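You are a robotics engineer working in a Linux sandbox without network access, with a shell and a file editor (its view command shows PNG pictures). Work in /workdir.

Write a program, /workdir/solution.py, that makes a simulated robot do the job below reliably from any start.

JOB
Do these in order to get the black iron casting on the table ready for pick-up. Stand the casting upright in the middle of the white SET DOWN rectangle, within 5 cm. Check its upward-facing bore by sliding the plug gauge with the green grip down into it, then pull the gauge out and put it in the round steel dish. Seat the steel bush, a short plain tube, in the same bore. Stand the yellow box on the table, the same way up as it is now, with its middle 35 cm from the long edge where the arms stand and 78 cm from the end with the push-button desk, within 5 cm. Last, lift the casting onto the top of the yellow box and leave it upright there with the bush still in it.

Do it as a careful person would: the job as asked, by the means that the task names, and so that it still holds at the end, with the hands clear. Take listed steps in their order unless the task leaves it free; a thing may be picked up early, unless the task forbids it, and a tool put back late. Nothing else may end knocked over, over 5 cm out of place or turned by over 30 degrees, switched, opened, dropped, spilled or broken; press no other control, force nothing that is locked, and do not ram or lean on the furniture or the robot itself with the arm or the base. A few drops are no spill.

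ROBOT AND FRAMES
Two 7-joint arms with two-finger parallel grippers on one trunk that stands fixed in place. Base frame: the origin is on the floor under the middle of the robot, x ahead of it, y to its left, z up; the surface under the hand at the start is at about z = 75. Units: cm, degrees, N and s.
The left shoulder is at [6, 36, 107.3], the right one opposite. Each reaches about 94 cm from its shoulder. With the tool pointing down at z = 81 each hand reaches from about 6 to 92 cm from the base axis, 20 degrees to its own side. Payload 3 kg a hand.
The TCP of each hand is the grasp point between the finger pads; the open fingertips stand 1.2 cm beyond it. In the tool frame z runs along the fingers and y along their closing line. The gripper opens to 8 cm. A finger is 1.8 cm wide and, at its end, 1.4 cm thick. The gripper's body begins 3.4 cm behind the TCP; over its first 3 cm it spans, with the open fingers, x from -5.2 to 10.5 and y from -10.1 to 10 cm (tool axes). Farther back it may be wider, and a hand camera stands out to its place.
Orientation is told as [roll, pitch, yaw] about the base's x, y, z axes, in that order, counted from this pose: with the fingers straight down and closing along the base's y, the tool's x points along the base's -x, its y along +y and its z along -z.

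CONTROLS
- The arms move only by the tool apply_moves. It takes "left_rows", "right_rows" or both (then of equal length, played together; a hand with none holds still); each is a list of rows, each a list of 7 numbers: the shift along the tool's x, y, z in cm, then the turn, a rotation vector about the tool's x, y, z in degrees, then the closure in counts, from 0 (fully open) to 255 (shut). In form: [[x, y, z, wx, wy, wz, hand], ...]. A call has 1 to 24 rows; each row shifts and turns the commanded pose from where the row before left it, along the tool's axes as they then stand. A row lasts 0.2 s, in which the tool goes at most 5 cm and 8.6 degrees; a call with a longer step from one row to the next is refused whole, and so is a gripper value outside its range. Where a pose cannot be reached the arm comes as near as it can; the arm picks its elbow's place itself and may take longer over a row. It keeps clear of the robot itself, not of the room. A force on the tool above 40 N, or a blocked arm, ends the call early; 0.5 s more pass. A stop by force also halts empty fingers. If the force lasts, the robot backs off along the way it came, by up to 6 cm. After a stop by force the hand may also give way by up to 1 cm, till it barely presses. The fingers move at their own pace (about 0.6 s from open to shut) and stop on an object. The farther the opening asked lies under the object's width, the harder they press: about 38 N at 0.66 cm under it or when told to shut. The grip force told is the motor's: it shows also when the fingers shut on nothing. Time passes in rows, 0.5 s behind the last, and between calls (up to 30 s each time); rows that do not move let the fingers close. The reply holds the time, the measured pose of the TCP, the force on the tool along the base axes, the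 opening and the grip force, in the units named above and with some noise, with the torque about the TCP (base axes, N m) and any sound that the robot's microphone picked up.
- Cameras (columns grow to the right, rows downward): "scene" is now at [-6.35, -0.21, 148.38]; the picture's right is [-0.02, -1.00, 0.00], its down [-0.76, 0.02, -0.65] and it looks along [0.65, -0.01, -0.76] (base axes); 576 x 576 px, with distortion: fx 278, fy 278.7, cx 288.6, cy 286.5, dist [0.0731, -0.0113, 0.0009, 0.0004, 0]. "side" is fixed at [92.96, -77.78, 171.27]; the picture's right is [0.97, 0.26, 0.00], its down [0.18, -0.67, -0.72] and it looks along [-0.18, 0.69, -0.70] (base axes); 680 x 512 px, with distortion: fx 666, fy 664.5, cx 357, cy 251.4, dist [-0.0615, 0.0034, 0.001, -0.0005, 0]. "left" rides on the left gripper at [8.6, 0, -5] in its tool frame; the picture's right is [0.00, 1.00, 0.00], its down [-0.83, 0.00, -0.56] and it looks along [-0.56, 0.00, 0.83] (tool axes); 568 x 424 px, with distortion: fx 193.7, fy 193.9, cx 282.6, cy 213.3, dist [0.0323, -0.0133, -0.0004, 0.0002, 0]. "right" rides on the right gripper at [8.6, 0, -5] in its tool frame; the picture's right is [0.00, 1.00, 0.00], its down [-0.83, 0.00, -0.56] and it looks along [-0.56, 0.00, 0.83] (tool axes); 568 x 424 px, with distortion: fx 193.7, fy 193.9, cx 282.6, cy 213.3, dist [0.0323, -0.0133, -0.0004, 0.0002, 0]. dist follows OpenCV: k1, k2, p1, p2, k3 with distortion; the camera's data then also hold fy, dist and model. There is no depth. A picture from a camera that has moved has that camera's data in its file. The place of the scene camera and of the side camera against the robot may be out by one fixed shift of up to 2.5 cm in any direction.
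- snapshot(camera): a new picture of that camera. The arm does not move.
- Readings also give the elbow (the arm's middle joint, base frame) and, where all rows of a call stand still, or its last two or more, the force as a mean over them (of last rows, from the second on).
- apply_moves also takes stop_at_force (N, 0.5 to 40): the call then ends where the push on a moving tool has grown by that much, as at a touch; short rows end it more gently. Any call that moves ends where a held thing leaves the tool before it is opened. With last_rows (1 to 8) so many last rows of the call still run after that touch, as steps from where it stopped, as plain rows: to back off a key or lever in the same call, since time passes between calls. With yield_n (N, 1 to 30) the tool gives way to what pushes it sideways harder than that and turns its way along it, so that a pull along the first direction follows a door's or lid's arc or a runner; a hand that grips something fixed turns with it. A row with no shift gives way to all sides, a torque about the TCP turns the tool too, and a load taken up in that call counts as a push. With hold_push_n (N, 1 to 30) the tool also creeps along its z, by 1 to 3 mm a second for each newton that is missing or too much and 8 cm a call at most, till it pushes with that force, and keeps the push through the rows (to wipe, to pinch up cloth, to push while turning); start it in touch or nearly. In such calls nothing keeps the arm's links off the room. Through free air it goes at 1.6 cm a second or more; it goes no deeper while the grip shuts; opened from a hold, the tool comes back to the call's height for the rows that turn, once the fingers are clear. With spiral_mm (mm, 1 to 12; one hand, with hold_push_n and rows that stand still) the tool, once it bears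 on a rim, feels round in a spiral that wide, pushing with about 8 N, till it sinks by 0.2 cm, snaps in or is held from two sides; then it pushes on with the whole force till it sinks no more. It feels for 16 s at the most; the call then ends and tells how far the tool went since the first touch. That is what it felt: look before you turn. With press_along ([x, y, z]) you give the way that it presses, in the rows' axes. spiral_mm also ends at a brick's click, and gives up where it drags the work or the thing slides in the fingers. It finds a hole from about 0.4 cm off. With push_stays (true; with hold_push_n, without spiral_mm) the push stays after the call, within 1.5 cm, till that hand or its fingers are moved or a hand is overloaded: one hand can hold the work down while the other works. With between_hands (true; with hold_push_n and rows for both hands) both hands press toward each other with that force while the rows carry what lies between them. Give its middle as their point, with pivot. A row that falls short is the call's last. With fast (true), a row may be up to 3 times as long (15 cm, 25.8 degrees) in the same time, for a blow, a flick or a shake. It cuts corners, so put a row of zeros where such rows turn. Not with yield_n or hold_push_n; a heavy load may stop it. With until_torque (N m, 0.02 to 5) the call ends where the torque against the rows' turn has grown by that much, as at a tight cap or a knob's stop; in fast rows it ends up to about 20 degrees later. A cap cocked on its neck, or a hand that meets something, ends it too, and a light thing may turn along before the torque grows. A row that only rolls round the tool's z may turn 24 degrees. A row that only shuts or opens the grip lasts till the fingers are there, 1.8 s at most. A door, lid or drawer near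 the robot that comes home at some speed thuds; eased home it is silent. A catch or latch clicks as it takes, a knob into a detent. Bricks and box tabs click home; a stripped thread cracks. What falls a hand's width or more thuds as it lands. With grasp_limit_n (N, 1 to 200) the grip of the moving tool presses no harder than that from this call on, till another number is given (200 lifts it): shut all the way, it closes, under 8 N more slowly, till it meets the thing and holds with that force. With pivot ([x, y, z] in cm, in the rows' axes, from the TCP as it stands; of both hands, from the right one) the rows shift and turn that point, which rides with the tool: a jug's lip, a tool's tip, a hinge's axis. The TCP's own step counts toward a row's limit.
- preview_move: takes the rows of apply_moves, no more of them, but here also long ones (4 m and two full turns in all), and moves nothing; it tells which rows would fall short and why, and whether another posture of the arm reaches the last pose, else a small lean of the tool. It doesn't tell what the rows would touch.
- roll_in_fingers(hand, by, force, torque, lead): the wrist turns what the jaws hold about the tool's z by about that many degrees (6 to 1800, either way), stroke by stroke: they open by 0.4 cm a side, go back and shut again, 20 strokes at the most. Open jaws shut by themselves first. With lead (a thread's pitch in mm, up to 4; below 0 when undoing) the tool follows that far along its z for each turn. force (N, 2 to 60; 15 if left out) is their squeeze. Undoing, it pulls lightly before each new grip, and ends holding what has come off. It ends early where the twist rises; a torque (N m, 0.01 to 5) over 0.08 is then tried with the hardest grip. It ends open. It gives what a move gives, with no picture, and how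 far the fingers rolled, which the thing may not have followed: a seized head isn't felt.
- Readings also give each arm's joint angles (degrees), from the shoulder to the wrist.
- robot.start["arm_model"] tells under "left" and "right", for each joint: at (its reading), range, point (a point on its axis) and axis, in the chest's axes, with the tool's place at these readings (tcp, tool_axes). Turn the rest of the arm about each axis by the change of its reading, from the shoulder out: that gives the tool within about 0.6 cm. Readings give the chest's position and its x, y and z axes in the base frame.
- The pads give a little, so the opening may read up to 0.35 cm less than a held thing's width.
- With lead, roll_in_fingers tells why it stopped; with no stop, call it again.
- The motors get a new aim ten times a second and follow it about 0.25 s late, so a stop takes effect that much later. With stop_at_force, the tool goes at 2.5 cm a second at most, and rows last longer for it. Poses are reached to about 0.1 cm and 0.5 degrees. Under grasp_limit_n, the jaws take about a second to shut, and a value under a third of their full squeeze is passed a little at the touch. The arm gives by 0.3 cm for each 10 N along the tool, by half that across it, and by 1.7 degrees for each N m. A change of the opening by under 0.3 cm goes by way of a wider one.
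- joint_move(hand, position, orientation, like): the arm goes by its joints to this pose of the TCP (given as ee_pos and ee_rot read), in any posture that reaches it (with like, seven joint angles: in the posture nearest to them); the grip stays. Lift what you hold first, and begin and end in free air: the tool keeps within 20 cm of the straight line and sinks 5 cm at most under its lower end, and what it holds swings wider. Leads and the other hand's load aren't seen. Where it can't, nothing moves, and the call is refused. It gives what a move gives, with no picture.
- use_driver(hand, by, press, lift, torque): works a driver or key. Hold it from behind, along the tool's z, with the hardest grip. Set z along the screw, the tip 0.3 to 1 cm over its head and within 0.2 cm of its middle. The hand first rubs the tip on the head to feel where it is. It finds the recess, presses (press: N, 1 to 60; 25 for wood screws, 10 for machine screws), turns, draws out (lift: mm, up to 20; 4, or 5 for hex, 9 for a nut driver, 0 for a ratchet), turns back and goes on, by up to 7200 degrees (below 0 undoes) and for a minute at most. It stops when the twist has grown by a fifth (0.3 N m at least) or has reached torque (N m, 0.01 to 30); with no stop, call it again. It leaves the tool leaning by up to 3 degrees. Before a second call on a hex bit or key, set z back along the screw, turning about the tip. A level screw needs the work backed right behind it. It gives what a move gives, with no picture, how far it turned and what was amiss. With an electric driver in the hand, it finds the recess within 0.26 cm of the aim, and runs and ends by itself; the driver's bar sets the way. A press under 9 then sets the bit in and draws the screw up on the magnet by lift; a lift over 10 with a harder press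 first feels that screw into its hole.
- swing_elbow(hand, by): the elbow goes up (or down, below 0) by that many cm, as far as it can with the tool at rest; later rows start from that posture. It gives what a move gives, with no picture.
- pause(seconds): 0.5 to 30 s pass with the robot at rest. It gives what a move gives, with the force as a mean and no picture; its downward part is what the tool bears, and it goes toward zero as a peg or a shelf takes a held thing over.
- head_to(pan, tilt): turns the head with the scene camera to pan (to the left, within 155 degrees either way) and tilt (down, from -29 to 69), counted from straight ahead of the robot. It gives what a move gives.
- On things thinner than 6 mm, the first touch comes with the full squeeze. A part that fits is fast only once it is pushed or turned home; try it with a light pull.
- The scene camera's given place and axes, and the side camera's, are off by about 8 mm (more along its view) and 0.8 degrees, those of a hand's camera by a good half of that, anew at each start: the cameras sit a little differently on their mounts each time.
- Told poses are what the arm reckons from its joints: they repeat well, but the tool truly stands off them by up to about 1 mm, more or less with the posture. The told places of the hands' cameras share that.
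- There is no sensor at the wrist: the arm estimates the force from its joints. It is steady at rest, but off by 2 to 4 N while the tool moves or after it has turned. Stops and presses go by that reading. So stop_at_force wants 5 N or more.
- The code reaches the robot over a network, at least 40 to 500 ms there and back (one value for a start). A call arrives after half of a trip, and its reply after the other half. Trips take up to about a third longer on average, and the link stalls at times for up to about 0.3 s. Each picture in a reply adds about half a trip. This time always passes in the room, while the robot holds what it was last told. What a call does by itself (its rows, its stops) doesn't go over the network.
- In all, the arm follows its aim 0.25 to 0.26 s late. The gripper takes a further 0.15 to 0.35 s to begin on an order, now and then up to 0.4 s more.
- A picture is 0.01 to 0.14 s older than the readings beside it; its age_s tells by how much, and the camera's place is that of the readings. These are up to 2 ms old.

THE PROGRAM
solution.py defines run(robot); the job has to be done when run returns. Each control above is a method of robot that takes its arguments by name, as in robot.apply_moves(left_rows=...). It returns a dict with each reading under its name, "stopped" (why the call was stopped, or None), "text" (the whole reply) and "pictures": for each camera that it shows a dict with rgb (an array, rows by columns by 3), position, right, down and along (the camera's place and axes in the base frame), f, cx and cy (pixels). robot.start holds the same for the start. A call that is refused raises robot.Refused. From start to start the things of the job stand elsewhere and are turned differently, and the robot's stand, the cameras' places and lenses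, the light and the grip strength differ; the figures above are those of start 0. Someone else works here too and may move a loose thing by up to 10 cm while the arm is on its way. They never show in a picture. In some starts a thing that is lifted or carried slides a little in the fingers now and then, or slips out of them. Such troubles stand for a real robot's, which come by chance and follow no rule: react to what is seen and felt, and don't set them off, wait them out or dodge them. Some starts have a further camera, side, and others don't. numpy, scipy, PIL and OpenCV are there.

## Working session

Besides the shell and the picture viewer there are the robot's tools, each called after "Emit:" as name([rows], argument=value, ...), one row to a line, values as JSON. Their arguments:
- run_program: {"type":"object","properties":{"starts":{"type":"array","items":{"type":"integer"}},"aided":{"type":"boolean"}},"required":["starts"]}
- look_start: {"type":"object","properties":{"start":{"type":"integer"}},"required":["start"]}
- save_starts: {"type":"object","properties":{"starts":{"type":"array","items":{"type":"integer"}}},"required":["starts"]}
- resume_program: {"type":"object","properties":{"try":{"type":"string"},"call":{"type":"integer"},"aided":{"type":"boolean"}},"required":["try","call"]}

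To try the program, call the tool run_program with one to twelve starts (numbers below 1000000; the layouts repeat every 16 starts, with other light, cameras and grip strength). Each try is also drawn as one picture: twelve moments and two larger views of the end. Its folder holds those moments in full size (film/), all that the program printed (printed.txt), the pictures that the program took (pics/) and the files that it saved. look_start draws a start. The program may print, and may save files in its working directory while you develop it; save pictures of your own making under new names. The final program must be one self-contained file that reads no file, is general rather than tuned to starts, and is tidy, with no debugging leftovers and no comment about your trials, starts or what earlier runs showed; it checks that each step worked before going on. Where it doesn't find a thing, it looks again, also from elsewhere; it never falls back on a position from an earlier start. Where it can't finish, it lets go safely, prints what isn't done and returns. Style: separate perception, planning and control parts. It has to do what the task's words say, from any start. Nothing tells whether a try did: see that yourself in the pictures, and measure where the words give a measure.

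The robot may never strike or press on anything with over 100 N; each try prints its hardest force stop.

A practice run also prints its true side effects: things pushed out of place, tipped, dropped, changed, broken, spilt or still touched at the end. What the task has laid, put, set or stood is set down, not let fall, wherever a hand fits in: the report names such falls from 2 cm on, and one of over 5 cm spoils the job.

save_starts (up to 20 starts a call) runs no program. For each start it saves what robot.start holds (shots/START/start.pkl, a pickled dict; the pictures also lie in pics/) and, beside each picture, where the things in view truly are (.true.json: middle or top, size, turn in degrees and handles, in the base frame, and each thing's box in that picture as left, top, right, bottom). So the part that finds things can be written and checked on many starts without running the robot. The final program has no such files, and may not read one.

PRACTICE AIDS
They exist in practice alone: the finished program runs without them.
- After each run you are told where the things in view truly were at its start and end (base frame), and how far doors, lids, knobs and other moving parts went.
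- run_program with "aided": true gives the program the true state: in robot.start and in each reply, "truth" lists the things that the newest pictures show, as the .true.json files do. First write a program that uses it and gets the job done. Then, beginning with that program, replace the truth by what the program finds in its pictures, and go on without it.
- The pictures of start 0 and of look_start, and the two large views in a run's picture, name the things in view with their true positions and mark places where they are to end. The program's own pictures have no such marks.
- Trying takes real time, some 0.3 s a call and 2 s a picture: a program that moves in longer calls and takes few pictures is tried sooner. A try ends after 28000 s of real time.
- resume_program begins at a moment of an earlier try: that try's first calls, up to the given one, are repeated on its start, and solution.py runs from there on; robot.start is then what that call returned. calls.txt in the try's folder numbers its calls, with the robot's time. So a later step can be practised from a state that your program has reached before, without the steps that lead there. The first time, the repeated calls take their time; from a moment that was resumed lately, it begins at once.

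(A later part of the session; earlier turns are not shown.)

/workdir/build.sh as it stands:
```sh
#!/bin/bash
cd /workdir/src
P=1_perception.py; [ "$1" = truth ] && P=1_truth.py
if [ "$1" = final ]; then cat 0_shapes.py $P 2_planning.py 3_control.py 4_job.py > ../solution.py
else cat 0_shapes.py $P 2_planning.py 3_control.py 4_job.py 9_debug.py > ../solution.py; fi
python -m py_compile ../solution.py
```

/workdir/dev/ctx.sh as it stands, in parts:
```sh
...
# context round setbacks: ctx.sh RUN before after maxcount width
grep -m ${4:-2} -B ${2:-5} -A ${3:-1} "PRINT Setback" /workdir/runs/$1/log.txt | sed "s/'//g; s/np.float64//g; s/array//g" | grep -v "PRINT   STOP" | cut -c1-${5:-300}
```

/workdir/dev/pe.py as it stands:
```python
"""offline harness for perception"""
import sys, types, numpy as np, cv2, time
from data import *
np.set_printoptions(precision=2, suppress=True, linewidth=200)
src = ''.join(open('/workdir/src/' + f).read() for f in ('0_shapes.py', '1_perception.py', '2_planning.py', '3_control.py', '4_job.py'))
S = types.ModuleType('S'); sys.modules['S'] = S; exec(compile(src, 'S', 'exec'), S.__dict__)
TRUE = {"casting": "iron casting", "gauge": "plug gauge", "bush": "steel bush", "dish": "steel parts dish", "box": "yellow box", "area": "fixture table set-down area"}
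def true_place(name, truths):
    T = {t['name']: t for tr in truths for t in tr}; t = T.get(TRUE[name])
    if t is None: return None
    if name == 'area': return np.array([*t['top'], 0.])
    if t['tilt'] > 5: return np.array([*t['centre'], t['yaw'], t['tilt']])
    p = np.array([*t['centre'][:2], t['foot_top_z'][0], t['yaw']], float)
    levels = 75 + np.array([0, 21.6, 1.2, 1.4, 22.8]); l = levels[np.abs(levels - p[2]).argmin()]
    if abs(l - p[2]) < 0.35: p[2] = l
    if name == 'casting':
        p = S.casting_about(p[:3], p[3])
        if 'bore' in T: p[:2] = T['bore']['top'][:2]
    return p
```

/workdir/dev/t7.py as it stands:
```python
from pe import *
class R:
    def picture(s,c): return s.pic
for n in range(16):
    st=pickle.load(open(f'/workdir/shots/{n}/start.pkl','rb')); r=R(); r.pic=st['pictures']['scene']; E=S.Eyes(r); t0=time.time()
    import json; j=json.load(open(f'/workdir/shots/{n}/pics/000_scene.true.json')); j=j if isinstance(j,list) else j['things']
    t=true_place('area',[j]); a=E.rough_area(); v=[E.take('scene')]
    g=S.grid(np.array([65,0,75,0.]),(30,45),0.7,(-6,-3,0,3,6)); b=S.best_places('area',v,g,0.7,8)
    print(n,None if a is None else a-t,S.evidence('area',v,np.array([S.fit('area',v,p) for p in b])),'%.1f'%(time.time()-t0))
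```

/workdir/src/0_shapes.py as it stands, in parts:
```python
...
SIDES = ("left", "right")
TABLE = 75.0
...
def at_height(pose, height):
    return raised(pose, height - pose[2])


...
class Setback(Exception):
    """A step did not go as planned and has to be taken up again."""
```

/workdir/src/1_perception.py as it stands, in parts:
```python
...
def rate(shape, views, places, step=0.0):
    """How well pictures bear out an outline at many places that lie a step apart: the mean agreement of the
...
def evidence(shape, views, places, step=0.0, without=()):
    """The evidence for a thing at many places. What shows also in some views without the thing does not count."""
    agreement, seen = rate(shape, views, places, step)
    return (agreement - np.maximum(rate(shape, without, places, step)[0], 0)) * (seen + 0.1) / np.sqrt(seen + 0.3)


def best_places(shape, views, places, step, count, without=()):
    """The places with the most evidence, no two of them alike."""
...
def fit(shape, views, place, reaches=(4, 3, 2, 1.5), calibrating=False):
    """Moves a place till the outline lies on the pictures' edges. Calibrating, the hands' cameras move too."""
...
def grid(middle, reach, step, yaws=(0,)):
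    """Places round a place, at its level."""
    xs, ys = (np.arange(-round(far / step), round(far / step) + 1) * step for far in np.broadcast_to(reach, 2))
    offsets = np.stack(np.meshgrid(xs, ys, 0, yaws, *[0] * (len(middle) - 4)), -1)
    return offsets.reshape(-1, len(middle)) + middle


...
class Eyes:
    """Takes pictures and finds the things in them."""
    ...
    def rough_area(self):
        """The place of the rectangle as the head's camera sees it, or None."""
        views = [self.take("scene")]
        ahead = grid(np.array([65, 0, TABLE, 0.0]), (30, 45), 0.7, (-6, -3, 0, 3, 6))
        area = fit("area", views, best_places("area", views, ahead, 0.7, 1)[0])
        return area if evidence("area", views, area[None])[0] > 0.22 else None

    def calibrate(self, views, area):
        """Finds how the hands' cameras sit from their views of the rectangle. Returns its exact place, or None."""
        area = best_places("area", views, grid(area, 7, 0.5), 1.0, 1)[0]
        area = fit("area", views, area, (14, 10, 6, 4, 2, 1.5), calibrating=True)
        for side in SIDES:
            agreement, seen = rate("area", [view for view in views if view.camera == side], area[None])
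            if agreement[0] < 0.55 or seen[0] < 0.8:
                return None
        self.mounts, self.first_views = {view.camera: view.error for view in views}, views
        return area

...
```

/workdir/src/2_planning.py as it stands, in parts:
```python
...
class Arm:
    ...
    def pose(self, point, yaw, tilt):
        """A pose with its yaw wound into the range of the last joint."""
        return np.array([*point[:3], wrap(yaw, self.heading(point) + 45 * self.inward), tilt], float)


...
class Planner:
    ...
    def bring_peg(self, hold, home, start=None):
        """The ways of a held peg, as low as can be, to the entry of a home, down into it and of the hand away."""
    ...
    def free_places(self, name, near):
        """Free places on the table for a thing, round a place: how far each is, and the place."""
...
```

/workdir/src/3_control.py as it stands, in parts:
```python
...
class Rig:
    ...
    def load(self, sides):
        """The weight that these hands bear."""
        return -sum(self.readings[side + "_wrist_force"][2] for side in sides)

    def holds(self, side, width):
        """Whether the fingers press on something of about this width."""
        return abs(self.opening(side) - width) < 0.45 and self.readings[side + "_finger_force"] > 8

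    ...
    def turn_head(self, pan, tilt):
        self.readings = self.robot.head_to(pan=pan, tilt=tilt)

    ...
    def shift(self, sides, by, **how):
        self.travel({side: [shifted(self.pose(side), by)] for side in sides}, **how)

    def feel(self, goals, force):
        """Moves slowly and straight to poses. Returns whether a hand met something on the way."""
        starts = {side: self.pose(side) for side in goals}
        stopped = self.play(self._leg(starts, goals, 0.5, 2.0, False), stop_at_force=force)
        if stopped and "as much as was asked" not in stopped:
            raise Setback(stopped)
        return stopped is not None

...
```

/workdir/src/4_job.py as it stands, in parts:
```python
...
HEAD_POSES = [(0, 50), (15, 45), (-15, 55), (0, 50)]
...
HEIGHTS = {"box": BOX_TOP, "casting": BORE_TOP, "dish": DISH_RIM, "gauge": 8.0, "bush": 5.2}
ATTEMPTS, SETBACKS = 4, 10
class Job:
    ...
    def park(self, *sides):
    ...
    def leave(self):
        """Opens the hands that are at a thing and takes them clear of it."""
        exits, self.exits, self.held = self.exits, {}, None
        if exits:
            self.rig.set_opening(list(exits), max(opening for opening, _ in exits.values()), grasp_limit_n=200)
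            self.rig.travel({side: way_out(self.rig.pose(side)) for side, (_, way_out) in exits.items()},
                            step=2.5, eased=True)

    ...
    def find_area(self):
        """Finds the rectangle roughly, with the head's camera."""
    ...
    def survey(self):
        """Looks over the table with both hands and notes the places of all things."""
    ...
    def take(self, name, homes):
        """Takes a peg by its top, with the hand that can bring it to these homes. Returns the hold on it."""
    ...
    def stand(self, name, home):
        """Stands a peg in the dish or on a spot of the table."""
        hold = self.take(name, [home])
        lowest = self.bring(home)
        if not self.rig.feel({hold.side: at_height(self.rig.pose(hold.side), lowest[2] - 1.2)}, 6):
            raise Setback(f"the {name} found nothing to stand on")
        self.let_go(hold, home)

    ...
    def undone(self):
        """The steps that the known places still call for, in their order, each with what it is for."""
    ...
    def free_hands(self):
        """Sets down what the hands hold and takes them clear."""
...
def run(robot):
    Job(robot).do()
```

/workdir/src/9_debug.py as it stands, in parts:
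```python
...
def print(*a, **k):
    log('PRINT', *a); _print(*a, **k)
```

```bash
cd /workdir; cat src/4_job.py
```

```text
# ======================================================================================================
# The job
# ======================================================================================================

# Poses for the survey: x and y from the middle of the rectangle, yaw and tilt.
SURVEY = {"left": [(-14, 3, 70, 0), (-14, 0, 0, -10), (-8, -2, -90, 0), (-5, -5, -165, 0)],
          "right": [(-14, -18, -45, 0), (-16, -22, 10, -5), (-10, -20, 90, 0), (-8, -15, 165, 0)]}
SURVEY_SHIFTS = [(0, 0, 0, 0), (4, -14, -35, 0), (-8, 7, 35, 0)]
HEAD_POSES = [(0, 50), (15, 45), (-15, 55), (0, 50)]
VIEWS = {"box": (30, 22), "gauge": (24, 36)}  # for a close look: the distance, and the least slant from the vertical
HEIGHTS = {"box": BOX_TOP, "casting": BORE_TOP, "dish": DISH_RIM, "gauge": 8.0, "bush": 5.2}
ATTEMPTS, SETBACKS = 4, 10


class Job:
    def __init__(self, robot):
        self.rig = Rig(robot)
        self.eyes = Eyes(self.rig)
        self.places = {}
        self.planner = Planner(self.rig, self.places)
        self.box_goal = None
        self.surveyed = False  # whether the places are fresh from a survey
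        self.misses = 0  # how many surveys have missed something
        self.checked = False  # whether the gauge has been down the bore
        self.held = None  # the hold on the peg that is in a hand
        self.fallen = set()  # the pegs that have slipped out and were not set down since
        self.lifted = None  # while the casting is in the air: the grips on it, where it stood and where it goes
        self.exits = {}  # for each hand that is at a thing: how wide it opens, and its way out from a pose

    # ---- getting about ----

    def confirmed(self, side, ways):
        """The best of some ways that the robot itself finds in reach, or None."""
        return next((way for way in ways[:8] if self.rig.in_reach({side: way.route[1:]})), None)

    def go(self, side, ways):
        way = self.confirmed(side, ways)
        if way:
            self.rig.travel({side: way.route})
        return way

    def park(self, *sides):
        rig, arms = self.rig, self.planner.arms
        for attempt in range(ATTEMPTS + 2):
            ways = {side: self.planner.ways_to_rest(side) for side in sides
                    if np.abs(rig.joints(side) - arms[side].rest).max() > 10}
            if not ways:
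                return
            for side in sorted(ways, key=lambda side: cheapest(ways[side])):
                if self.go(side, ways[side]) or (attempt and rig.pose(side)[2] > CRUISE - 6):
                    if rig.swing(side, PARKED[side], arms[side].rest):
                        break
            else:
                rig.play({side: [drawn_back(rig.pose(side), way) for way in (2, 4, 6)] for side in ways})
        raise Setback("an arm finds no way back to its rest")

    def leave(self):
        """Opens the hands that are at a thing and takes them clear of it."""
        exits, self.exits, self.held = self.exits, {}, None
        if exits:
            self.rig.set_opening(list(exits), max(opening for opening, _ in exits.values()), grasp_limit_n=200)
            self.rig.travel({side: way_out(self.rig.pose(side)) for side, (_, way_out) in exits.items()},
                            step=2.5, eased=True)

    # ---- looking ----

    def find_area(self):
        """Finds the rectangle roughly, with the head's camera."""
        for pan, tilt in HEAD_POSES:
            area = self.eyes.rough_area()
            if area is not None:
                return area
            self.park(*SIDES)
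            self.rig.turn_head(pan, tilt)
        raise Setback("the SET DOWN rectangle is not to be seen")

    def survey_views(self, side):
        """Pictures of the table from one hand. After a survey that missed something, they are from elsewhere."""
        arm, views = self.planner.arms[side], []
        self.park(other(side))
        for dx, dy, yaw, tilt in np.add(SURVEY[side], SURVEY_SHIFTS[self.misses % len(SURVEY_SHIFTS)]):
            out = self.places["area"][:2] + (dx, dy) - arm.shoulder[:2]
            point = arm.shoulder[:2] + out * min(1, 68 / np.linalg.norm(out))
            if self.go(side, self.planner.ways_to(side, arm.pose([*point, CRUISE], yaw, tilt))):
                views.append(self.eyes.take(side))
        return views

    def close_views(self, name, side):
        """Pictures of a thing from two sides."""
        point, views, yaw = raised(self.places[name], HEIGHTS[name])[:3], [], None
        for _ in range(2):
            way = self.go(side, self.planner.viewpoints(side, point, *VIEWS.get(name, (24, 22)), yaw))
            if way:
                views.append(self.eyes.take(side))
                yaw = way.route[-1][3]
        return views

    def note(self, name, views, near=None):
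        place = self.eyes.find(name, views, self.places, near)
        if place is None:
            self.misses += near is None
            raise Setback(f"the {name} is not to be seen" if near is None else f"the {name} is not where it was")
        self.places[name] = place

    def survey(self):
        """Looks over the table with both hands and notes the places of all things."""
        if self.box_goal is None:
            self.places["area"] = self.find_area()
        views = self.survey_views("left") + self.survey_views("right")
        if self.box_goal is None:
            area = self.eyes.calibrate(views, self.places["area"]) if views else None
            if area is None:
                self.misses += 1
                raise Setback("the hands' cameras do not show the SET DOWN rectangle")
            self.places["area"] = area
            self.box_goal = to_base(self.eyes.table_corner(views, area), (BOX_FROM_EDGE, -BOX_FROM_END, 0))[:2]
        self.note("box", views)
        views += self.close_views("box", "right")
        for name in HEIGHTS:
            self.note(name, views)
        self.surveyed = True

    def look(self, name, side):
        self.note(name, self.close_views(name, side), self.places[name])

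    def glance(self, name, side):
        """Looks at a thing from where the hand is. Notes its place and tells whether it has stayed there."""
        before, view = self.places[name], self.eyes.take(side)
        if self.held:
            view.hide(self.held.hull(self.rig.pose(side)))
        self.note(name, [view], before)
        place = self.places[name]
        is_round = name not in ("casting", "box") and not lying(place)
        place[3] = before[3] if is_round else wrap(place[3], before[3])
        return np.linalg.norm(place[:3] - before[:3]) < 1.0 and abs(place[3] - before[3]) < (12 if lying(place) else 5)

    # ---- the casting ----

    def enter_carry(self, spots):
        """Clears the way for the casting if need be, and swings the arms to the start of a carry."""
        planner, start = self.planner, self.places["casting"]
        self.park(*SIDES)
        movable = [name for name in (*PEGS, "box") if self.places[name][2] == TABLE == start[2] == spots[0][0][2]]
        carries = planner.casting_carries(spots, movable)
        if carries and carries[0].blockers:
            for name in carries[0].blockers:
                self.put_aside(name, planner.places_aside(name, carries[0]))
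            self.park(*SIDES)
            carries = planner.casting_carries(spots)
        for carry in [carry for carry in carries if not carry.blockers][:10]:
            routes = {side: carry_route(grip, start, carry.goal, carry.height) for side, grip in carry.grips.items()}
            order = planner.entry_order(carry)
            if order and all(self.rig.swing(side, routes[side][0], carry.postures[side]) for side in order):
                if self.rig.in_reach(routes):
                    return carry, routes
            self.park(*SIDES)
        raise Setback("the two hands cannot carry the casting there")

    def put_aside(self, name, places):
        for place in places[:6]:
            if name == "box":
                return self.draw_box(place[:2])
            self.places["spot"] = place
            if self.planner.hold_for(name, ["spot"]):
                return self.stand(name, "spot")
        raise Setback(f"the {name} is in the way, and there is no place for it")

    def reach_walls(self, carry, routes):
        """Brings the open hands down over the walls. Returns whether the casting has stayed in its place."""
        rig = self.rig
        rig.set_opening(SIDES, WALL_OPENING)
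        rig.travel({side: route[:3] for side, route in routes.items()})
        self.exits = dict.fromkeys(SIDES, (WALL_OPENING, lambda pose: [drawn_back(pose, 8)]))
        for height in (HOVER - 4, 0):
            seen = {}
            for side in SIDES:
                if not self.glance("casting", side):
                    return False
                seen[side] = self.places["casting"]
            self.places["casting"] = (seen["left"] + seen["right"]) / 2
            poses = {side: grip_at(seen[side], carry.grips[side]) for side in SIDES}
            rig.travel({side: [np.array([*pose[:2], rig.pose(side)[2], *pose[3:]])] for side, pose in poses.items()})
            self.exits = dict.fromkeys(SIDES, (WALL_OPENING - 0.5, off_wall))
            if rig.feel({side: raised(pose, height) for side, pose in poses.items()}, 9):
                raise Setback("a hand met something on its way down to the casting")
        return True

    def carry_casting(self, spots):
        rig = self.rig
        for _ in range(ATTEMPTS):
            carry, routes = self.enter_carry(spots)
            if self.reach_walls(carry, routes):
                break
            self.leave()
        else:
            raise Setback("the casting does not stay in its place")
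        rig.close_gently(SIDES)
        if not all(rig.holds(side, 1.75) for side in SIDES):
            raise Setback("the fingers missed the casting's walls")
        start = self.places["casting"]
        grips = {side: np.array([*to_local(start, rig.pose(side)[:3]), rig.pose(side)[3] - start[3], grip[4]])
                 for side, grip in carry.grips.items()}
        self.lifted = grips, start, carry.goal
        self.move_casting(raised(start, 2), 0.6)
        if rig.load(SIDES) < 0.7 * CASTING_WEIGHT:
            raise Setback("the casting did not come up")
        self.move_casting(raised(start, carry.height - start[2]))
        self.move_casting(raised(carry.goal, carry.height - carry.goal[2]))
        self.move_casting(raised(carry.goal, 2.8))
        self.lower_casting(4.3)
        self.note_casting(carry.goal)
        self.leave()
        self.park(*SIDES)

    def note_casting(self, place):
        for name in self.planner.cargo():
            self.places[name] = raised(place, BORE_BOTTOM)
        self.places["casting"] = place

    def move_casting(self, goal, step=2.4):
        rig, start, grips = self.rig, self.places["casting"], self.lifted[0]
        way = max(np.linalg.norm(goal[:3] - start[:3]) / step, abs(goal[3] - start[3]) / 6)
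        stations = [casting_between(start, goal, share) for share in progress(int(np.ceil(1.5 * way + 0.01)), True)]
        stopped = rig.play({side: [grip_at(place, grips[side]) for place in stations] for side in SIDES})
        self.note_casting(min(stations[::-1], key=lambda place: sum(
            np.linalg.norm(grip_at(place, grips[side])[:3] - rig.pose(side)[:3]) for side in SIDES)))
        rig.expect_free(stopped)
        if not all(rig.holds(side, 1.75) for side in SIDES):
            raise Setback("a hand has lost its grip on the casting")

    def lower_casting(self, depth):
        """Lowers both hands till the casting's weight is off them."""
        rig = self.rig
        rig.feel({side: raised(rig.pose(side), -depth) for side in SIDES}, 8)
        for _ in range(14):
            if rig.load(SIDES) < 8:
                self.lifted = None
                return
            rig.shift(SIDES, (0, 0, -0.25), step=0.2)
        raise Setback("the casting found nothing to stand on")

    def casting_to_area(self):
        middle = self.places["area"][:3]
        toward = self.planner.arms["right"].shoulder - middle
        toward = np.array([*toward[:2], 0]) / np.hypot(*toward[:2])
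        self.carry_casting([(middle + off * toward, yaw + flip, off / 2 + abs(yaw - 90) / 100)
                            for off in (0, 2.5) for yaw in (60, 90, 120) for flip in (0, 180)])
        self.look("casting", "left")

    def casting_to_box(self):
        box = self.places["box"]
        along = to_base([0, 0, 0, box[3]], (0, 1, 0))
        along = along * np.sign(along @ (self.planner.arms["left"].shoulder - box[:3]))
        top = to_base(box, BOX_TOP_MIDDLE)
        self.carry_casting([(top + off * along, box[3] + 90 + turn + flip, off / 2 + abs(turn) / 30)
                            for off in (0, 2.5) for turn in (0, -30, 30, -60, 60, 90) for flip in (0, 180)])

    # ---- the gauge and the bush ----

    def reach_peg(self, hold, route):
        """Brings the open hand down a route to a peg and shuts it. Returns whether the peg had stayed in its place."""
        rig, name, side, planned = self.rig, hold.name, hold.side, self.places[hold.name]
        opening, clear = PEGS[name].width + PEG_PLAY, 4.5 if lying(planned) else PEGS[name].pinch + 1.5
        rig.set_opening([side], opening)
        rig.travel({side: route[:-1]})
        grip = np.array([*to_local(planned, route[-1][:3]), route[-1][3] - planned[3], route[-1][4]])
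        for height in (clear, 0):
            if not self.glance(name, side):
                self.leave()
                return False
            pose = grip_at(self.places[name], grip)
            self.exits = {side: (opening, lambda pose: [raised(pose, HOVER)])}
            if height:
                rig.travel({side: [raised(pose, HOVER), raised(pose, height)]}, step=3)
        rig.travel({side: [raised(pose, clear)]})
        rig.trim(side, raised(pose, clear))
        if rig.feel({side: raised(rig.pose(side), -clear)}, 8):
            raise Setback(f"the hand met something on its way down to the {name}")
        rig.set_opening([side], 0)
        if not rig.holds(side, hold.width):
            raise Setback(f"the fingers missed the {name}")
        self.held, self.exits = hold, {side: (PEGS[name].width + 0.9, hold.way_out)}
        self.fallen.add(name)
        rig.shift([side], (0, 0, 3 if planned[2] == TABLE else 5), step=0.9)
        return True

    def take(self, name, homes):
        """Takes a peg by its top, with the hand that can bring it to these homes. Returns the hold on it."""
        for _ in range(ATTEMPTS):
            if self.held:
                break
            self.park(*SIDES)
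            if lying(self.places[name]):
                self.set_upright(name)
                continue
            hold = self.planner.hold_for(name, homes)
            way = hold and self.confirmed(hold.side, self.planner.take_peg(hold))
            if not way:
                raise Setback(f"no hand can take the {name} where it has to go")
            self.reach_peg(hold, way.route)
        if not self.held:
            raise Setback(f"the {name} does not stay in its place")
        return self.held

    def set_upright(self, name):
        spot = self.places.get("spot")
        plan = self.planner.righting(name)
        if not plan:
            raise Setback(f"the {name} lies where no hand can pick it up")
        hold, way, self.places["spot"] = plan
        if self.reach_peg(hold, way.route):
            self.stand(name, "spot")
        if spot is not None:
            self.places["spot"] = spot

    def bring(self, home):
        """Brings the held peg to the entry of a home. Returns the lowest pose that the hand can have in there."""
        rig, hold = self.rig, self.held
        for _ in range(ATTEMPTS):
            way = self.confirmed(hold.side, self.planner.bring_peg(hold, home))
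            if not way:
                raise Setback(f"the hand cannot bring the {hold.name} to the {home}")
            rig.travel({hold.side: way.route[:4]}, step=4, eased=True)
            if not rig.holds(hold.side, hold.width):
                raise Setback(f"the {hold.name} has slipped out")
            if home == "spot" or self.glance(home, hold.side):
                entry = np.array([*self.places[home][:2], *way.route[3][2:]])
                rig.travel({hold.side: [entry]})
                rig.trim(hold.side, entry, hold.height)
                return raised(entry, hold.lowest(home) - ENTRIES[home])
        raise Setback(f"the {home} does not stay in its place")

    def slide_into_bore(self):
        """Slides the held peg down the bore, to the bottom or as far as the fingers can go with it."""
        rig, hold = self.rig, self.held
        lowest = self.bring("casting")
        rig.feel({hold.side: at_height(rig.pose(hold.side), lowest[2] - (0.6 if hold.name == "gauge" else 0))}, 6)
        if rig.measured(hold.side)[0][2] > lowest[2] + 0.3:
            rig.search_hole(hold.side)
        point = rig.measured(hold.side)[0]
        if point[2] > lowest[2] + 1.5 or apart(point, lowest) > 1.0 or not rig.holds(hold.side, hold.width):
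            raise Setback(f"the {hold.name} did not go down into the bore")

    def push_home(self):
        """Lets the bush go in the bore and pushes on it with the shut fingers, which feel how high it stands."""
        rig, hold, side = self.rig, self.held, self.held.side
        seated = at_height(rig.pose(side), self.places["casting"][2] + BORE_BOTTOM + hold.height + PEGS["bush"].pinch)
        self.held, self.exits = None, {side: (0, lambda pose: [raised(pose, HOVER)])}
        rig.set_opening([side], hold.width + 0.9)
        rig.travel({side: [raised(seated, 2.5)]}, step=2)
        rig.set_opening([side], 0)
        if not rig.feel({side: raised(seated, -0.8)}, 8) or rig.measured(side)[0][2] > seated[2] + 0.4:
            raise Setback("the bush is not at the bottom of the bore")

    def let_go(self, hold, home):
        self.leave()
        self.fallen.discard(hold.name)
        self.places[hold.name] = raised(self.places[home], SEATS[home])
        self.look(hold.name, hold.side)

    def stand(self, name, home):
        """Stands a peg in the dish or on a spot of the table."""
        hold = self.take(name, [home])
        lowest = self.bring(home)
        if not self.rig.feel({hold.side: at_height(self.rig.pose(hold.side), lowest[2] - 1.2)}, 6):
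            raise Setback(f"the {name} found nothing to stand on")
        self.let_go(hold, home)

    def check_bore(self):
        hold = self.take("gauge", ["casting", "dish"])
        self.slide_into_bore()
        self.rig.shift([hold.side], (0, 0, 5), step=0.9)
        self.checked = True

    def gauge_to_dish(self):
        self.stand("gauge", "dish")

    def seat_bush(self):
        hold = self.take("bush", ["casting"])
        self.slide_into_bore()
        self.push_home()
        self.let_go(hold, "casting")

    # ---- the box ----

    def draw_box(self, goal):
        rig = self.rig
        self.park(*SIDES)
        self.look("box", "right")
        for _ in range(ATTEMPTS):
            self.park(*SIDES)
            slide = next((slide for slide in self.planner.box_slides(goal)[:8]
                          if self.confirmed(slide[1], slide[:1])), None)
            if not slide:
                raise Setback("no hand can get hold of the box")
            way, side, grip, width = slide
            rig.set_opening([side], BOX_OPENING)
            rig.travel({side: way.route[:4]})
            if self.glance("box", side):
                break
        else:
            raise Setback("the box does not stay in its place")
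        pose = grip_at(self.places["box"], grip)
        pose[3] = wrap(pose[3], way.route[3][3])
        rig.travel({side: [drawn_back(pose, HOVER), drawn_back(pose, 4.5)]}, step=3)
        self.exits = {side: (BOX_OPENING, lambda pose: [drawn_back(pose, HOVER)])}
        if rig.feel({side: pose}, 7):
            raise Setback("the hand met something on its way to the box")
        rig.set_opening([side], 0)
        if not rig.holds(side, width):
            raise Setback("the fingers missed the box")
        rig.travel({side: [shifted(pose, by) for by in box_shifts(self.places["box"], goal)]}, step=1.5, eased=True)
        self.places["box"][:2] = goal
        self.leave()
        self.park(*SIDES)
        self.look("box", "right")

    def move_box(self):
        self.draw_box(self.box_goal)

    # ---- the whole ----

    def stands_in(self, name, home, within):
        place, seat = self.places[name], raised(self.places[home], SEATS[home])
        return name not in self.fallen and apart(place, seat) < within and abs(place[2] - seat[2]) < 0.6

    def undone(self):
        """The steps that the known places still call for, in their order, each with what it is for."""
        middle, box = to_base(self.places["casting"], CASTING_MIDDLE), self.places["box"]
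        on_box = middle[2] > TABLE + BOX_TOP / 2
        box_off = apart(box, self.box_goal) > TOLERANCE - 1.5
        calls = [
            (on_box and box_off or not self.checked and apart(middle, self.places["area"]) > TOLERANCE - 1,
             self.casting_to_area, "standing the casting in the rectangle"),
            (not self.checked, self.check_bore, "checking the bore"),
            (not self.stands_in("gauge", "dish", 5.5), self.gauge_to_dish, "putting the gauge in the dish"),
            (not self.stands_in("bush", "casting", 1.2), self.seat_bush, "seating the bush"),
            (box_off, self.move_box, "standing the box in its place"),
            (not on_box, self.casting_to_box, "lifting the casting onto the box")]
        return [(step, purpose) for called, step, purpose in calls if called]

    def free_hands(self):
        """Sets down what the hands hold and takes them clear."""
        rig, hold = self.rig, self.held
        if self.lifted and rig.load(SIDES) > CASTING_WEIGHT / 2:
            grips, *ends = self.lifted
            here = self.places["casting"]
            if ends:
                self.lifted, end = (grips,), min(ends, key=lambda end: apart(end, here))
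                self.move_casting(raised(end, max(0, here[2] - end[2])))
            self.lower_casting(here[2] - TABLE + 1.5)
        self.lifted = None
        if hold and rig.holds(hold.side, hold.width):
            rig.shift([hold.side], (0, 0, max(0, TABLE + 6 + hold.height - rig.pose(hold.side)[2])), step=0.9)
            for _, self.places["spot"] in self.planner.free_places(hold.name, self.places[hold.name]):
                if self.planner.bring_peg(hold, "spot"):
                    return self.stand(hold.name, "spot")
        self.leave()

    def do(self):
        setbacks, troubled = 0, False
        while setbacks <= SETBACKS:
            try:
                if troubled:
                    self.free_hands()
                if troubled or not self.places:
                    self.survey()
                troubled = False
                if self.undone():
                    self.surveyed = False
                    self.undone()[0][0]()
                elif not self.surveyed:
                    self.survey()
                else:
                    self.park(*SIDES)
                    return print("The job is done.")
            except (Setback, self.rig.robot.Refused) as setback:
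                print("Setback:", str(setback).split("\n")[0][:120])
                setbacks, troubled = setbacks + 1, True
        print("Not done")


def run(robot):
    Job(robot).do()
```

```bash
cd /workdir; sed -n 295,348p src/2_planning.py; cd dev; python t7.py
```

```text
def box_shifts(place, goal):
    """The box first comes forward, clear of the small parts beside it, and then goes along the table."""
    dx, dy = goal[0] - place[0], goal[1] - place[1]
    return [(dx, min(dy, 0), 0), (dx, dy, 0)]


def transit(here, goal, height):
    """Waypoints from pose to pose, at no less than a height on the way across."""
    return [here, raised(here, max(0, height - here[2])), raised(goal, max(0, height - goal[2])), goal]


def ranked(ways):
    return sorted((way for way in ways if np.isfinite(way.cost)), key=lambda way: way.cost)


def cheapest(ways):
    return ways[0].cost if ways else np.inf


def other(side):
    return SIDES[1 - SIDES.index(side)]


class Planner:
    """Chooses grips and routes that the arms reach and that keep clear of everything known."""

    def __init__(self, rig, places):
        self.rig, self.places = rig, places
        self.arms = {side: Arm(side, rig.readings) for side in SIDES}

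    # ---- one hand ----

    def _standing(self, side, posture=None):
        posture = self.rig.joints(side) if posture is None else posture
        return self.arms[side].balls(posture[None, None])

    def _judged(self, side, routes, stages, opening, target=None, hold=None, posture=None):
        """The motions of one arm along routes, with all their costs. stages tells how each leg stands to the target."""
        motions = Motions(self.arms[side], routes, steps_for(np.array(routes)), stages, opening,
                          self.rig.joints(side) if posture is None else posture,
                          load=hold.foot() if hold else np.zeros((0, 3)))
        motions.cost += meeting(motions.balls, self._standing(other(side)))[:, 0]
        for name, place in self.places.items():
            if not (hold and name == hold.name) and np.isfinite(motions.cost).any():
                motions.cost += motions.near(name, place, name == target)
        return motions

    def _ways(self, side, ends, stages, opening, heights=None, start=None, **how):
        """The ways to some endings (dislike, list of poses), the best first.

        The hand crosses the table at no less than one of some heights (height, dislike). An empty hand keeps high.
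        """
0 [ 4.44 -2.5   0.    0.48] [0.25 0.18 0.18 0.16 0.17 0.16 0.16 0.12] 0.9
1 None [0.16 0.14 0.13 0.13 0.05 0.05 0.05 0.13] 0.7
2 None [0.2  0.12 0.11 0.11 0.12 0.11 0.11 0.11] 0.8
3 [-1.75  1.81  0.   -0.63] [0.32 0.2  0.19 0.19 0.18 0.17 0.16 0.16] 0.9
4 [-0.23  0.02  0.    0.98] [0.28 0.19 0.19 0.2  0.18 0.18 0.18 0.14] 0.8
5 None [0.21 0.15 0.13 0.12 0.16 0.13 0.16 0.15] 0.7
6 None [0.17 0.13 0.11 0.09 0.13 0.06 0.11 0.07] 0.8
7 [-1.19  0.86  0.    0.46] [0.26 0.17 0.16 0.15 0.16 0.14 0.14 0.14] 1.0
8 None [0.2  0.1  0.08 0.09 0.07 0.09 0.08 0.07] 0.9
9 [1.8  2.54 0.   0.52] [0.35 0.22 0.22 0.21 0.2  0.22 0.18 0.18] 0.8
10 [ 1.21 -1.63  0.   -0.97] [0.32 0.2  0.18 0.19 0.17 0.18 0.17 0.13] 0.7
11 [-1.33  2.08  0.   -0.03] [0.37 0.28 0.28 0.27 0.25 0.25 0.23 0.23] 0.9
12 None [0.2  0.1  0.09 0.1  0.08 0.09 0.08 0.09] 1.0
13 [ 0.5  -1.2   0.    0.95] [0.39 0.22 0.23 0.22 0.24 0.22 0.24 0.17] 0.9
14 [ 2.1  -0.03  0.   -0.03] [0.43 0.28 0.28 0.29 0.27 0.26 0.25 0.24] 0.9
15 [-2.17  0.01  0.   -0.49] [0.39 0.24 0.22 0.22 0.22 0.2  0.2  0.21] 0.9
```

View /workdir/start0/pics/000_scene.png

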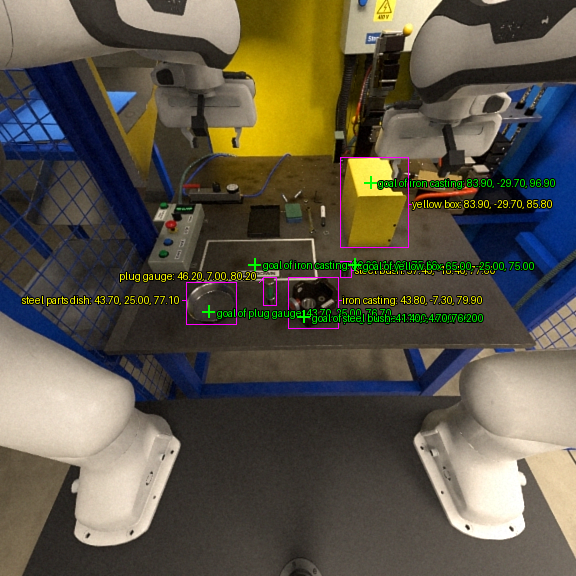

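```bash
cd /workdir/dev; cat > t7.py <<'EOF'
from pe import *
import json
class R:
    def picture(s,c): return s.pic
for n in range(16):
    st=pickle.load(open(f'/workdir/shots/{n}/start.pkl','rb')); r=R(); r.pic=st['pictures']['scene']; E=S.Eyes(r); t0=time.time()
    j=json.load(open(f'/workdir/shots/{n}/pics/000_scene.true.json')); j=j if isinstance(j,list) else j['things']
    t=true_place('area',[j]); v=[E.take('scene')]
    g=S.grid(np.array([65,0,75,0.]),(30,45),0.7,(-6,-3,0,3,6)); b=S.best_places('area',v,g,0.7,6)
    f=np.array([S.fit('area',v,p) for p in b])
    print(n,f[0]-t,S.rate('area',v,f)[0],np.linalg.norm(f[:,:2]-t[:2],axis=1).round(0), st['head pan, tilt'])
EOF
python t7.py
```

```text
0 [ 4.44 -2.5   0.    0.48] [0.42 0.3  0.29 0.27 0.28 0.26] [ 5.  7.  4.  5.  8. 11.] [-1.2, 49.5]
1 [-1.67 -1.89  0.    0.33] [0.3  0.26 0.24 0.23 0.09 0.09] [ 3.  3.  5.  5. 23. 23.] [-3.6, 45.5]
2 [ 2.15 -1.32  0.    0.19] [0.36 0.22 0.19 0.2  0.21 0.2 ] [3. 4. 3. 4. 8. 8.] [0.6, 38.4]
3 [-1.75  1.81  0.   -0.63] [0.56 0.35 0.33 0.33 0.31 0.3 ] [3. 2. 4. 5. 7. 7.] [1.3, 44.9]
4 [-0.23  0.02  0.    0.98] [0.48 0.32 0.32 0.33 0.3  0.3 ] [0. 2. 4. 6. 2. 9.] [1.5, 49.6]
5 [-1.16 -0.95  0.    0.07] [0.37 0.26 0.22 0.21 0.27 0.23] [ 1.  4. 19.  3.  7.  6.] [2.0, 52.6]
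6 [-2.92  1.88  0.    1.48] [0.31 0.24 0.19 0.16 0.24 0.12] [ 3.  9. 11. 14.  7. 21.] [-3.1, 45.6]
7 [-1.19  0.86  0.    0.46] [0.47 0.3  0.28 0.27 0.29 0.26] [1. 6. 4. 3. 8. 6.] [5.6, 45.0]
8 [0.14 0.08 0.   0.65] [0.35 0.17 0.14 0.16 0.13 0.16] [0. 3. 4. 5. 4. 7.] [6.2, 48.4]
9 [1.8  2.54 0.   0.52] [0.55 0.36 0.35 0.34 0.31 0.35] [3. 2. 5. 5. 7. 6.] [8.9, 49.5]
10 [ 1.21 -1.63  0.   -0.97] [0.54 0.33 0.31 0.33 0.29 0.3 ] [ 2.  7.  3.  5.  1. 12.] [-2.1, 48.9]
11 [-1.33  2.08  0.   -0.03] [0.6  0.45 0.46 0.45 0.41 0.41] [ 2.  7.  4. 10.  1. 13.] [-2.1, 50.6]
12 [-3.51  2.63  0.    0.21] [0.38 0.18 0.18 0.19 0.14 0.17] [ 4.  4.  8.  5. 11.  8.] [8.4, 51.3]
13 [ 0.5  -1.2   0.    0.95] [0.65 0.38 0.39 0.37 0.4  0.37] [1. 3. 4. 7. 1. 9.] [3.9, 53.9]
14 [ 2.1  -0.03  0.   -0.03] [0.72 0.47 0.47 0.49 0.44 0.44] [2. 3. 5. 3. 6. 8.] [8.7, 41.2]
15 [-2.17  0.01  0.   -0.49] [0.66 0.4  0.37 0.37 0.36 0.34] [2. 3. 3. 5. 6. 8.] [6.8, 51.9]
```

```bash
cd /workdir; python - <<'EOF'
import re
p='src/1_perception.py'; s=open(p).read()
s=s.replace('''        return area if evidence("area", views, area[None])[0] > 0.22 else None''','''        return area if rate("area", views, area[None])[0][0] > 0.2 else None''')
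s=s.replace('''grid(area, 7, 0.5), 1.0, 1)[0]''','''grid(area, 9, 0.5), 1.0, 1)[0]''')
open(p,'w').write(s)
p='src/4_job.py'; s=open(p).read()
old=s[s.index('    def find_area(self):'):s.index('    def survey_views')]
new='''    def find_area(self):
        """Finds the rectangle roughly, with the head's camera. After a miss, the arms clear its view and it turns."""
        if self.misses:
            self.park(*SIDES)
            self.rig.turn_head(*HEAD_POSES[self.misses % len(HEAD_POSES)])
        area = self.eyes.rough_area()
        if area is None:
            self.misses += 1
            raise Setback("the SET DOWN rectangle is not to be seen")
        return area

'''
s=s.replace(old,new)
s=s.replace('HEAD_POSES = [(0, 50), (15, 45), (-15, 55), (0, 50)]','HEAD_POSES = [(-15, 55), (10, 48), (25, 42)]')
old=s[s.index('        if hold and rig.holds(hold.side, hold.width):\n            rig.shift([hold.side], (0, 0, max(0, TABLE + 6'):s.index('def run(robot):')]
new='''        if hold and rig.holds(hold.side, hold.width):
            rig.shift([hold.side], (0, 0, max(0, TABLE + 6 + hold.height - rig.pose(hold.side)[2])), step=0.9)
            for _, self.places["spot"] in self.planner.free_places(hold.name, self.places[hold.name]):
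                if self.planner.bring_peg(hold, "spot"):
                    return self.stand(hold.name, "spot")
            rig.feel({hold.side: at_height(rig.pose(hold.side), TABLE + hold.height - 1)}, 6)
        self.leave()

    def advance(self, troubled):
        """Takes the next step, after trouble from a fresh start. Returns whether all is done and has been seen so."""
        if troubled:
            self.free_hands()
        if troubled or not self.places:
            self.survey()
        if self.undone():
            self.surveyed = False
            self.undone()[0][0]()
            return False
        if not self.surveyed:
            self.survey()
        self.park(*SIDES)
        return not self.undone()

    def give_up(self):
        for _ in range(ATTEMPTS):
            if self.attempt(self.free_hands) is not None and self.attempt(self.park, *SIDES) is not None:
                break
        if all(name in self.places for name in HEIGHTS):
            print("Not done:", "; ".join([purpose for _, purpose in self.undone()] or ["the last look at the result"]))
        else:
            print("Not done: the whole job, as its things were not all found")

    def attempt(self, step, *arguments):
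        """What a step returns, as a truth value, or None if it met with a setback."""
        try:
            return bool(step(*arguments))
        except (Setback, self.rig.robot.Refused) as setback:
            print("Setback:", str(setback).split("\\n")[0][:120])
            return None

    def do(self):
        setbacks, done = 0, False
        while not done and setbacks <= SETBACKS:
            done = self.attempt(self.advance, done is None)
            setbacks += done is None
        if done:
            print("The job is done.")
        else:
            self.give_up()


'''
s=s.replace(old,new)
open(p,'w').write(s)
EOF
./build.sh && echo ok
```

```text
ok
```

Emit:
run_program(starts=[0], aided=true)

```text
start 0: the program ran to its end; ended at 500 s after 262 calls; force stops 0; side effects: none; picture: runs/026_start0/film.png
truly, at the start (base frame, cm): iron casting middle [43.8, -7.3, 79.9], turned -53.0 degrees; fixture table set-down area top [66.0, 12.0, 75.0], turned -180.0 degrees; plug gauge middle [46.2, 7.0, 80.2], turned 77.0 degrees; bore top [41.4, -4.7, 76.2], turned -53.0 degrees; steel parts dish middle [43.7, 25.0, 77.1], turned 170.0 degrees; steel bush middle [57.4, -18.4, 77.6], turned 65.0 degrees; yellow box middle [83.9, -29.7, 85.8], turned 89.0 degrees; fixture table top [88.0, -2.0, 75.0], turned -180.0 degrees
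truly, at the end (base frame, cm): iron casting middle [65.3, -24.1, 101.5], turned -61.0 degrees; fixture table set-down area top [66.0, 12.0, 75.0], turned -180.0 degrees; plug gauge middle [43.7, 24.9, 81.6], turned 166.0 degrees; bore top [63.2, -21.3, 97.8], turned -61.0 degrees; steel parts dish middle [43.7, 25.0, 77.1], turned 170.0 degrees; steel bush middle [63.3, -21.3, 100.4], turned 106.0 degrees; yellow box middle [65.2, -24.8, 85.8], turned 88.0 degrees; fixture table top [88.0, -2.0, 75.0], turned -180.0 degrees; outer green start button middle [62.5, 43.7, 81.8], slid to -0.0 (shut 0.0, open 0.4); blue reset button middle [68.5, 43.7, 81.8], slid to -0.0 (shut 0.0, open 0.4)
truly, parts that move: outer green start button slides from 0 (shut) to 4 (open) mm: -0 at the start, -0 to -0 on the way, -0 at the end; blue reset button slides from 0 (shut) to 4 (open) mm: -0 at the start, -0 to -0 on the way, -0 at the end; red emergency stop slides from 0 (shut) to 8 (open) mm: 0 at the start, 0 to 0 on the way, 0 at the end; power switch turns from 0 (shut) to 90 (open) degrees: 90 at the start, 90 to 90 on the way, 90 at the end; marking punch slides from 0 (shut) to 52 (open) mm: 0 at the start, 0 to 0 on the way, 0 at the end
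  MOVED seat_bush bush [ 57.46 -18.39  75.     0.  ] -> [ 63.1  -21.31  75.     0.  ] t243
The job is done.
```

View /workdir/runs/026_start0/film.png

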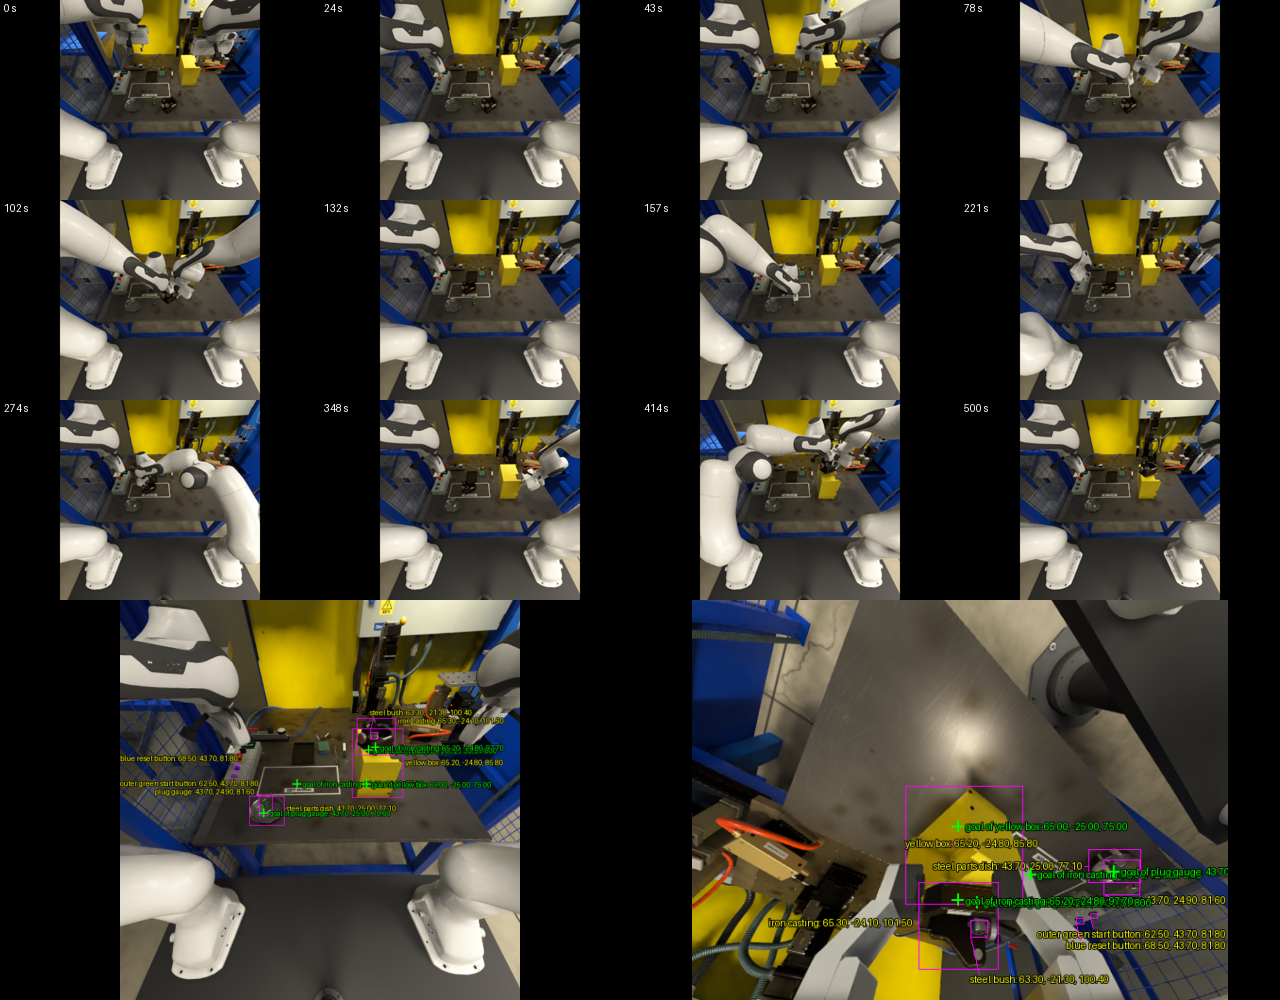

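```bash
cd /workdir; grep -v "^   t" runs/026_start0/log.txt | sed "s/'//g; s/np.float64//g; s/array//g" | grep -v "^confirmed" | cut -c1-130
```

```text
STEP survey
find [box] -> [ 83.9  -30.01  75.    89.29] (1.9s)
find [box] -> [ 83.9  -29.97  75.    89.24] (2.3s)
find [casting] -> [ 41.59  -4.9   75.   307.  ] (2.1s)
find [dish] -> [43.85 24.99 75.   -0.19] (0.6s)
find [gauge] -> [46.28  6.93 75.    0.  ] (2.9s)
find [bush] -> [ 57.54 -18.55  75.     0.  ] (1.9s)
survey [] -> None (13.2s)
STEP casting_to_area
casting_carries [] -> (24, Carry(cost=(4.773956456773874), grips={left: ([-0.3,  4.5,  8.4,  0. , 14. ]), right: ([  5. ,  -3.5,  
find [casting] -> [ 41.49  -4.8   75.   307.19] (0.1s)
find [casting] -> [ 41.32  -4.82  75.   306.69] (0.1s)
find [casting] -> [ 41.48  -4.75  75.   307.29] (0.1s)
find [casting] -> [ 41.26  -4.77  75.   306.68] (0.1s)
find [casting] -> [ 64.09  14.71  75.   300.17] (0.1s)
casting_to_area [] -> None (4.9s)
STEP check_bore
hold_for [gauge] -> Hold(name=gauge, side=left, tilt=0, height=(9.399999999999999), width=3.2) (2.9s)
find [gauge] -> [46.31  6.94 75.    0.  ] (0.1s)
find [gauge] -> [46.32  6.81 75.    0.  ] (0.1s)
find [casting] -> [ 64.12  14.73  75.   300.34] (0.1s)
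held plug gauge [-0.21 -0.12  0.02] 0
check_bore [] -> None (3.6s)
STEP gauge_to_dish
find [dish] -> [43.84 24.97 75.   -0.3 ] (0.1s)
held plug gauge [-0.2  -0.08 -0.09] 1
find [gauge] -> [43.84 24.85 76.4  -0.19] (0.2s)
gauge_to_dish [] -> None (0.8s)
STEP seat_bush
hold_for [bush] -> Hold(name=bush, side=right, tilt=0, height=(3.8), width=2.8) (1.7s)
find [bush] -> [ 57.46 -18.39  75.     0.  ] (0.0s)
find [bush] -> [ 63.1  -21.31  75.     0.  ] (0.1s)
PRINT   MOVED seat_bush bush [ 57.46 -18.39  75.     0.  ] -> [ 63.1  -21.31  75.     0.  ] t243
hold_for [bush] -> Hold(name=bush, side=right, tilt=0, height=(3.8), width=2.8) (1.5s)
find [bush] -> [ 63.16 -21.46  75.     0.  ] (0.0s)
find [bush] -> [ 63.22 -21.43  75.     0.  ] (0.1s)
find [casting] -> [ 64.24  14.86  75.   298.71] (0.1s)
held steel bush [-0.21 -0.14  0.15] 0
find [bush] -> [ 64.44  14.79  76.2  298.71] (0.1s)
seat_bush [] -> None (4.7s)
STEP move_box
find [box] -> [ 83.92 -29.84  75.    88.98] (0.2s)
box_slides [] -> (1.0, (right, ([ -7. ,  12.4,  18.8, 180. , -50. ]), 0.2)) (0.2s)
find [box] -> [ 83.9  -30.09  75.    88.58] (0.1s)
find [box] -> [ 65.17 -24.92  75.    88.21] (0.2s)
move_box [] -> None (1.5s)
STEP casting_to_box
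casting_carries [] -> (8, Carry(cost=(7.064959972057965), grips={left: ([-0.3,  4.5,  8.4,  0. , 28. ]), right: ([  5. ,  -3.5,   
find [casting] -> [ 64.46  14.93  75.   298.79] (0.1s)
find [casting] -> [ 64.32  14.95  75.   298.72] (0.1s)
find [casting] -> [ 64.46  14.92  75.   298.74] (0.1s)
find [casting] -> [ 64.25  15.09  75.   297.82] (0.1s)
casting_to_box [] -> None (2.5s)
STEP survey
find [box] -> [ 65.27 -25.02  75.    87.88] (1.7s)
find [box] -> [ 65.24 -24.94  75.    88.4 ] (2.5s)
find [casting] -> [ 63.24 -21.41  96.6  299.22] (2.1s)
find [dish] -> [43.85 24.93 75.   -0.15] (0.6s)
find [gauge] -> [43.71 24.86 76.4   0.  ] (3.1s)
find [bush] -> [ 63.26 -21.43  97.8  299.22] (2.1s)
survey [] -> None (13.0s)
PRINT The job is done.
```

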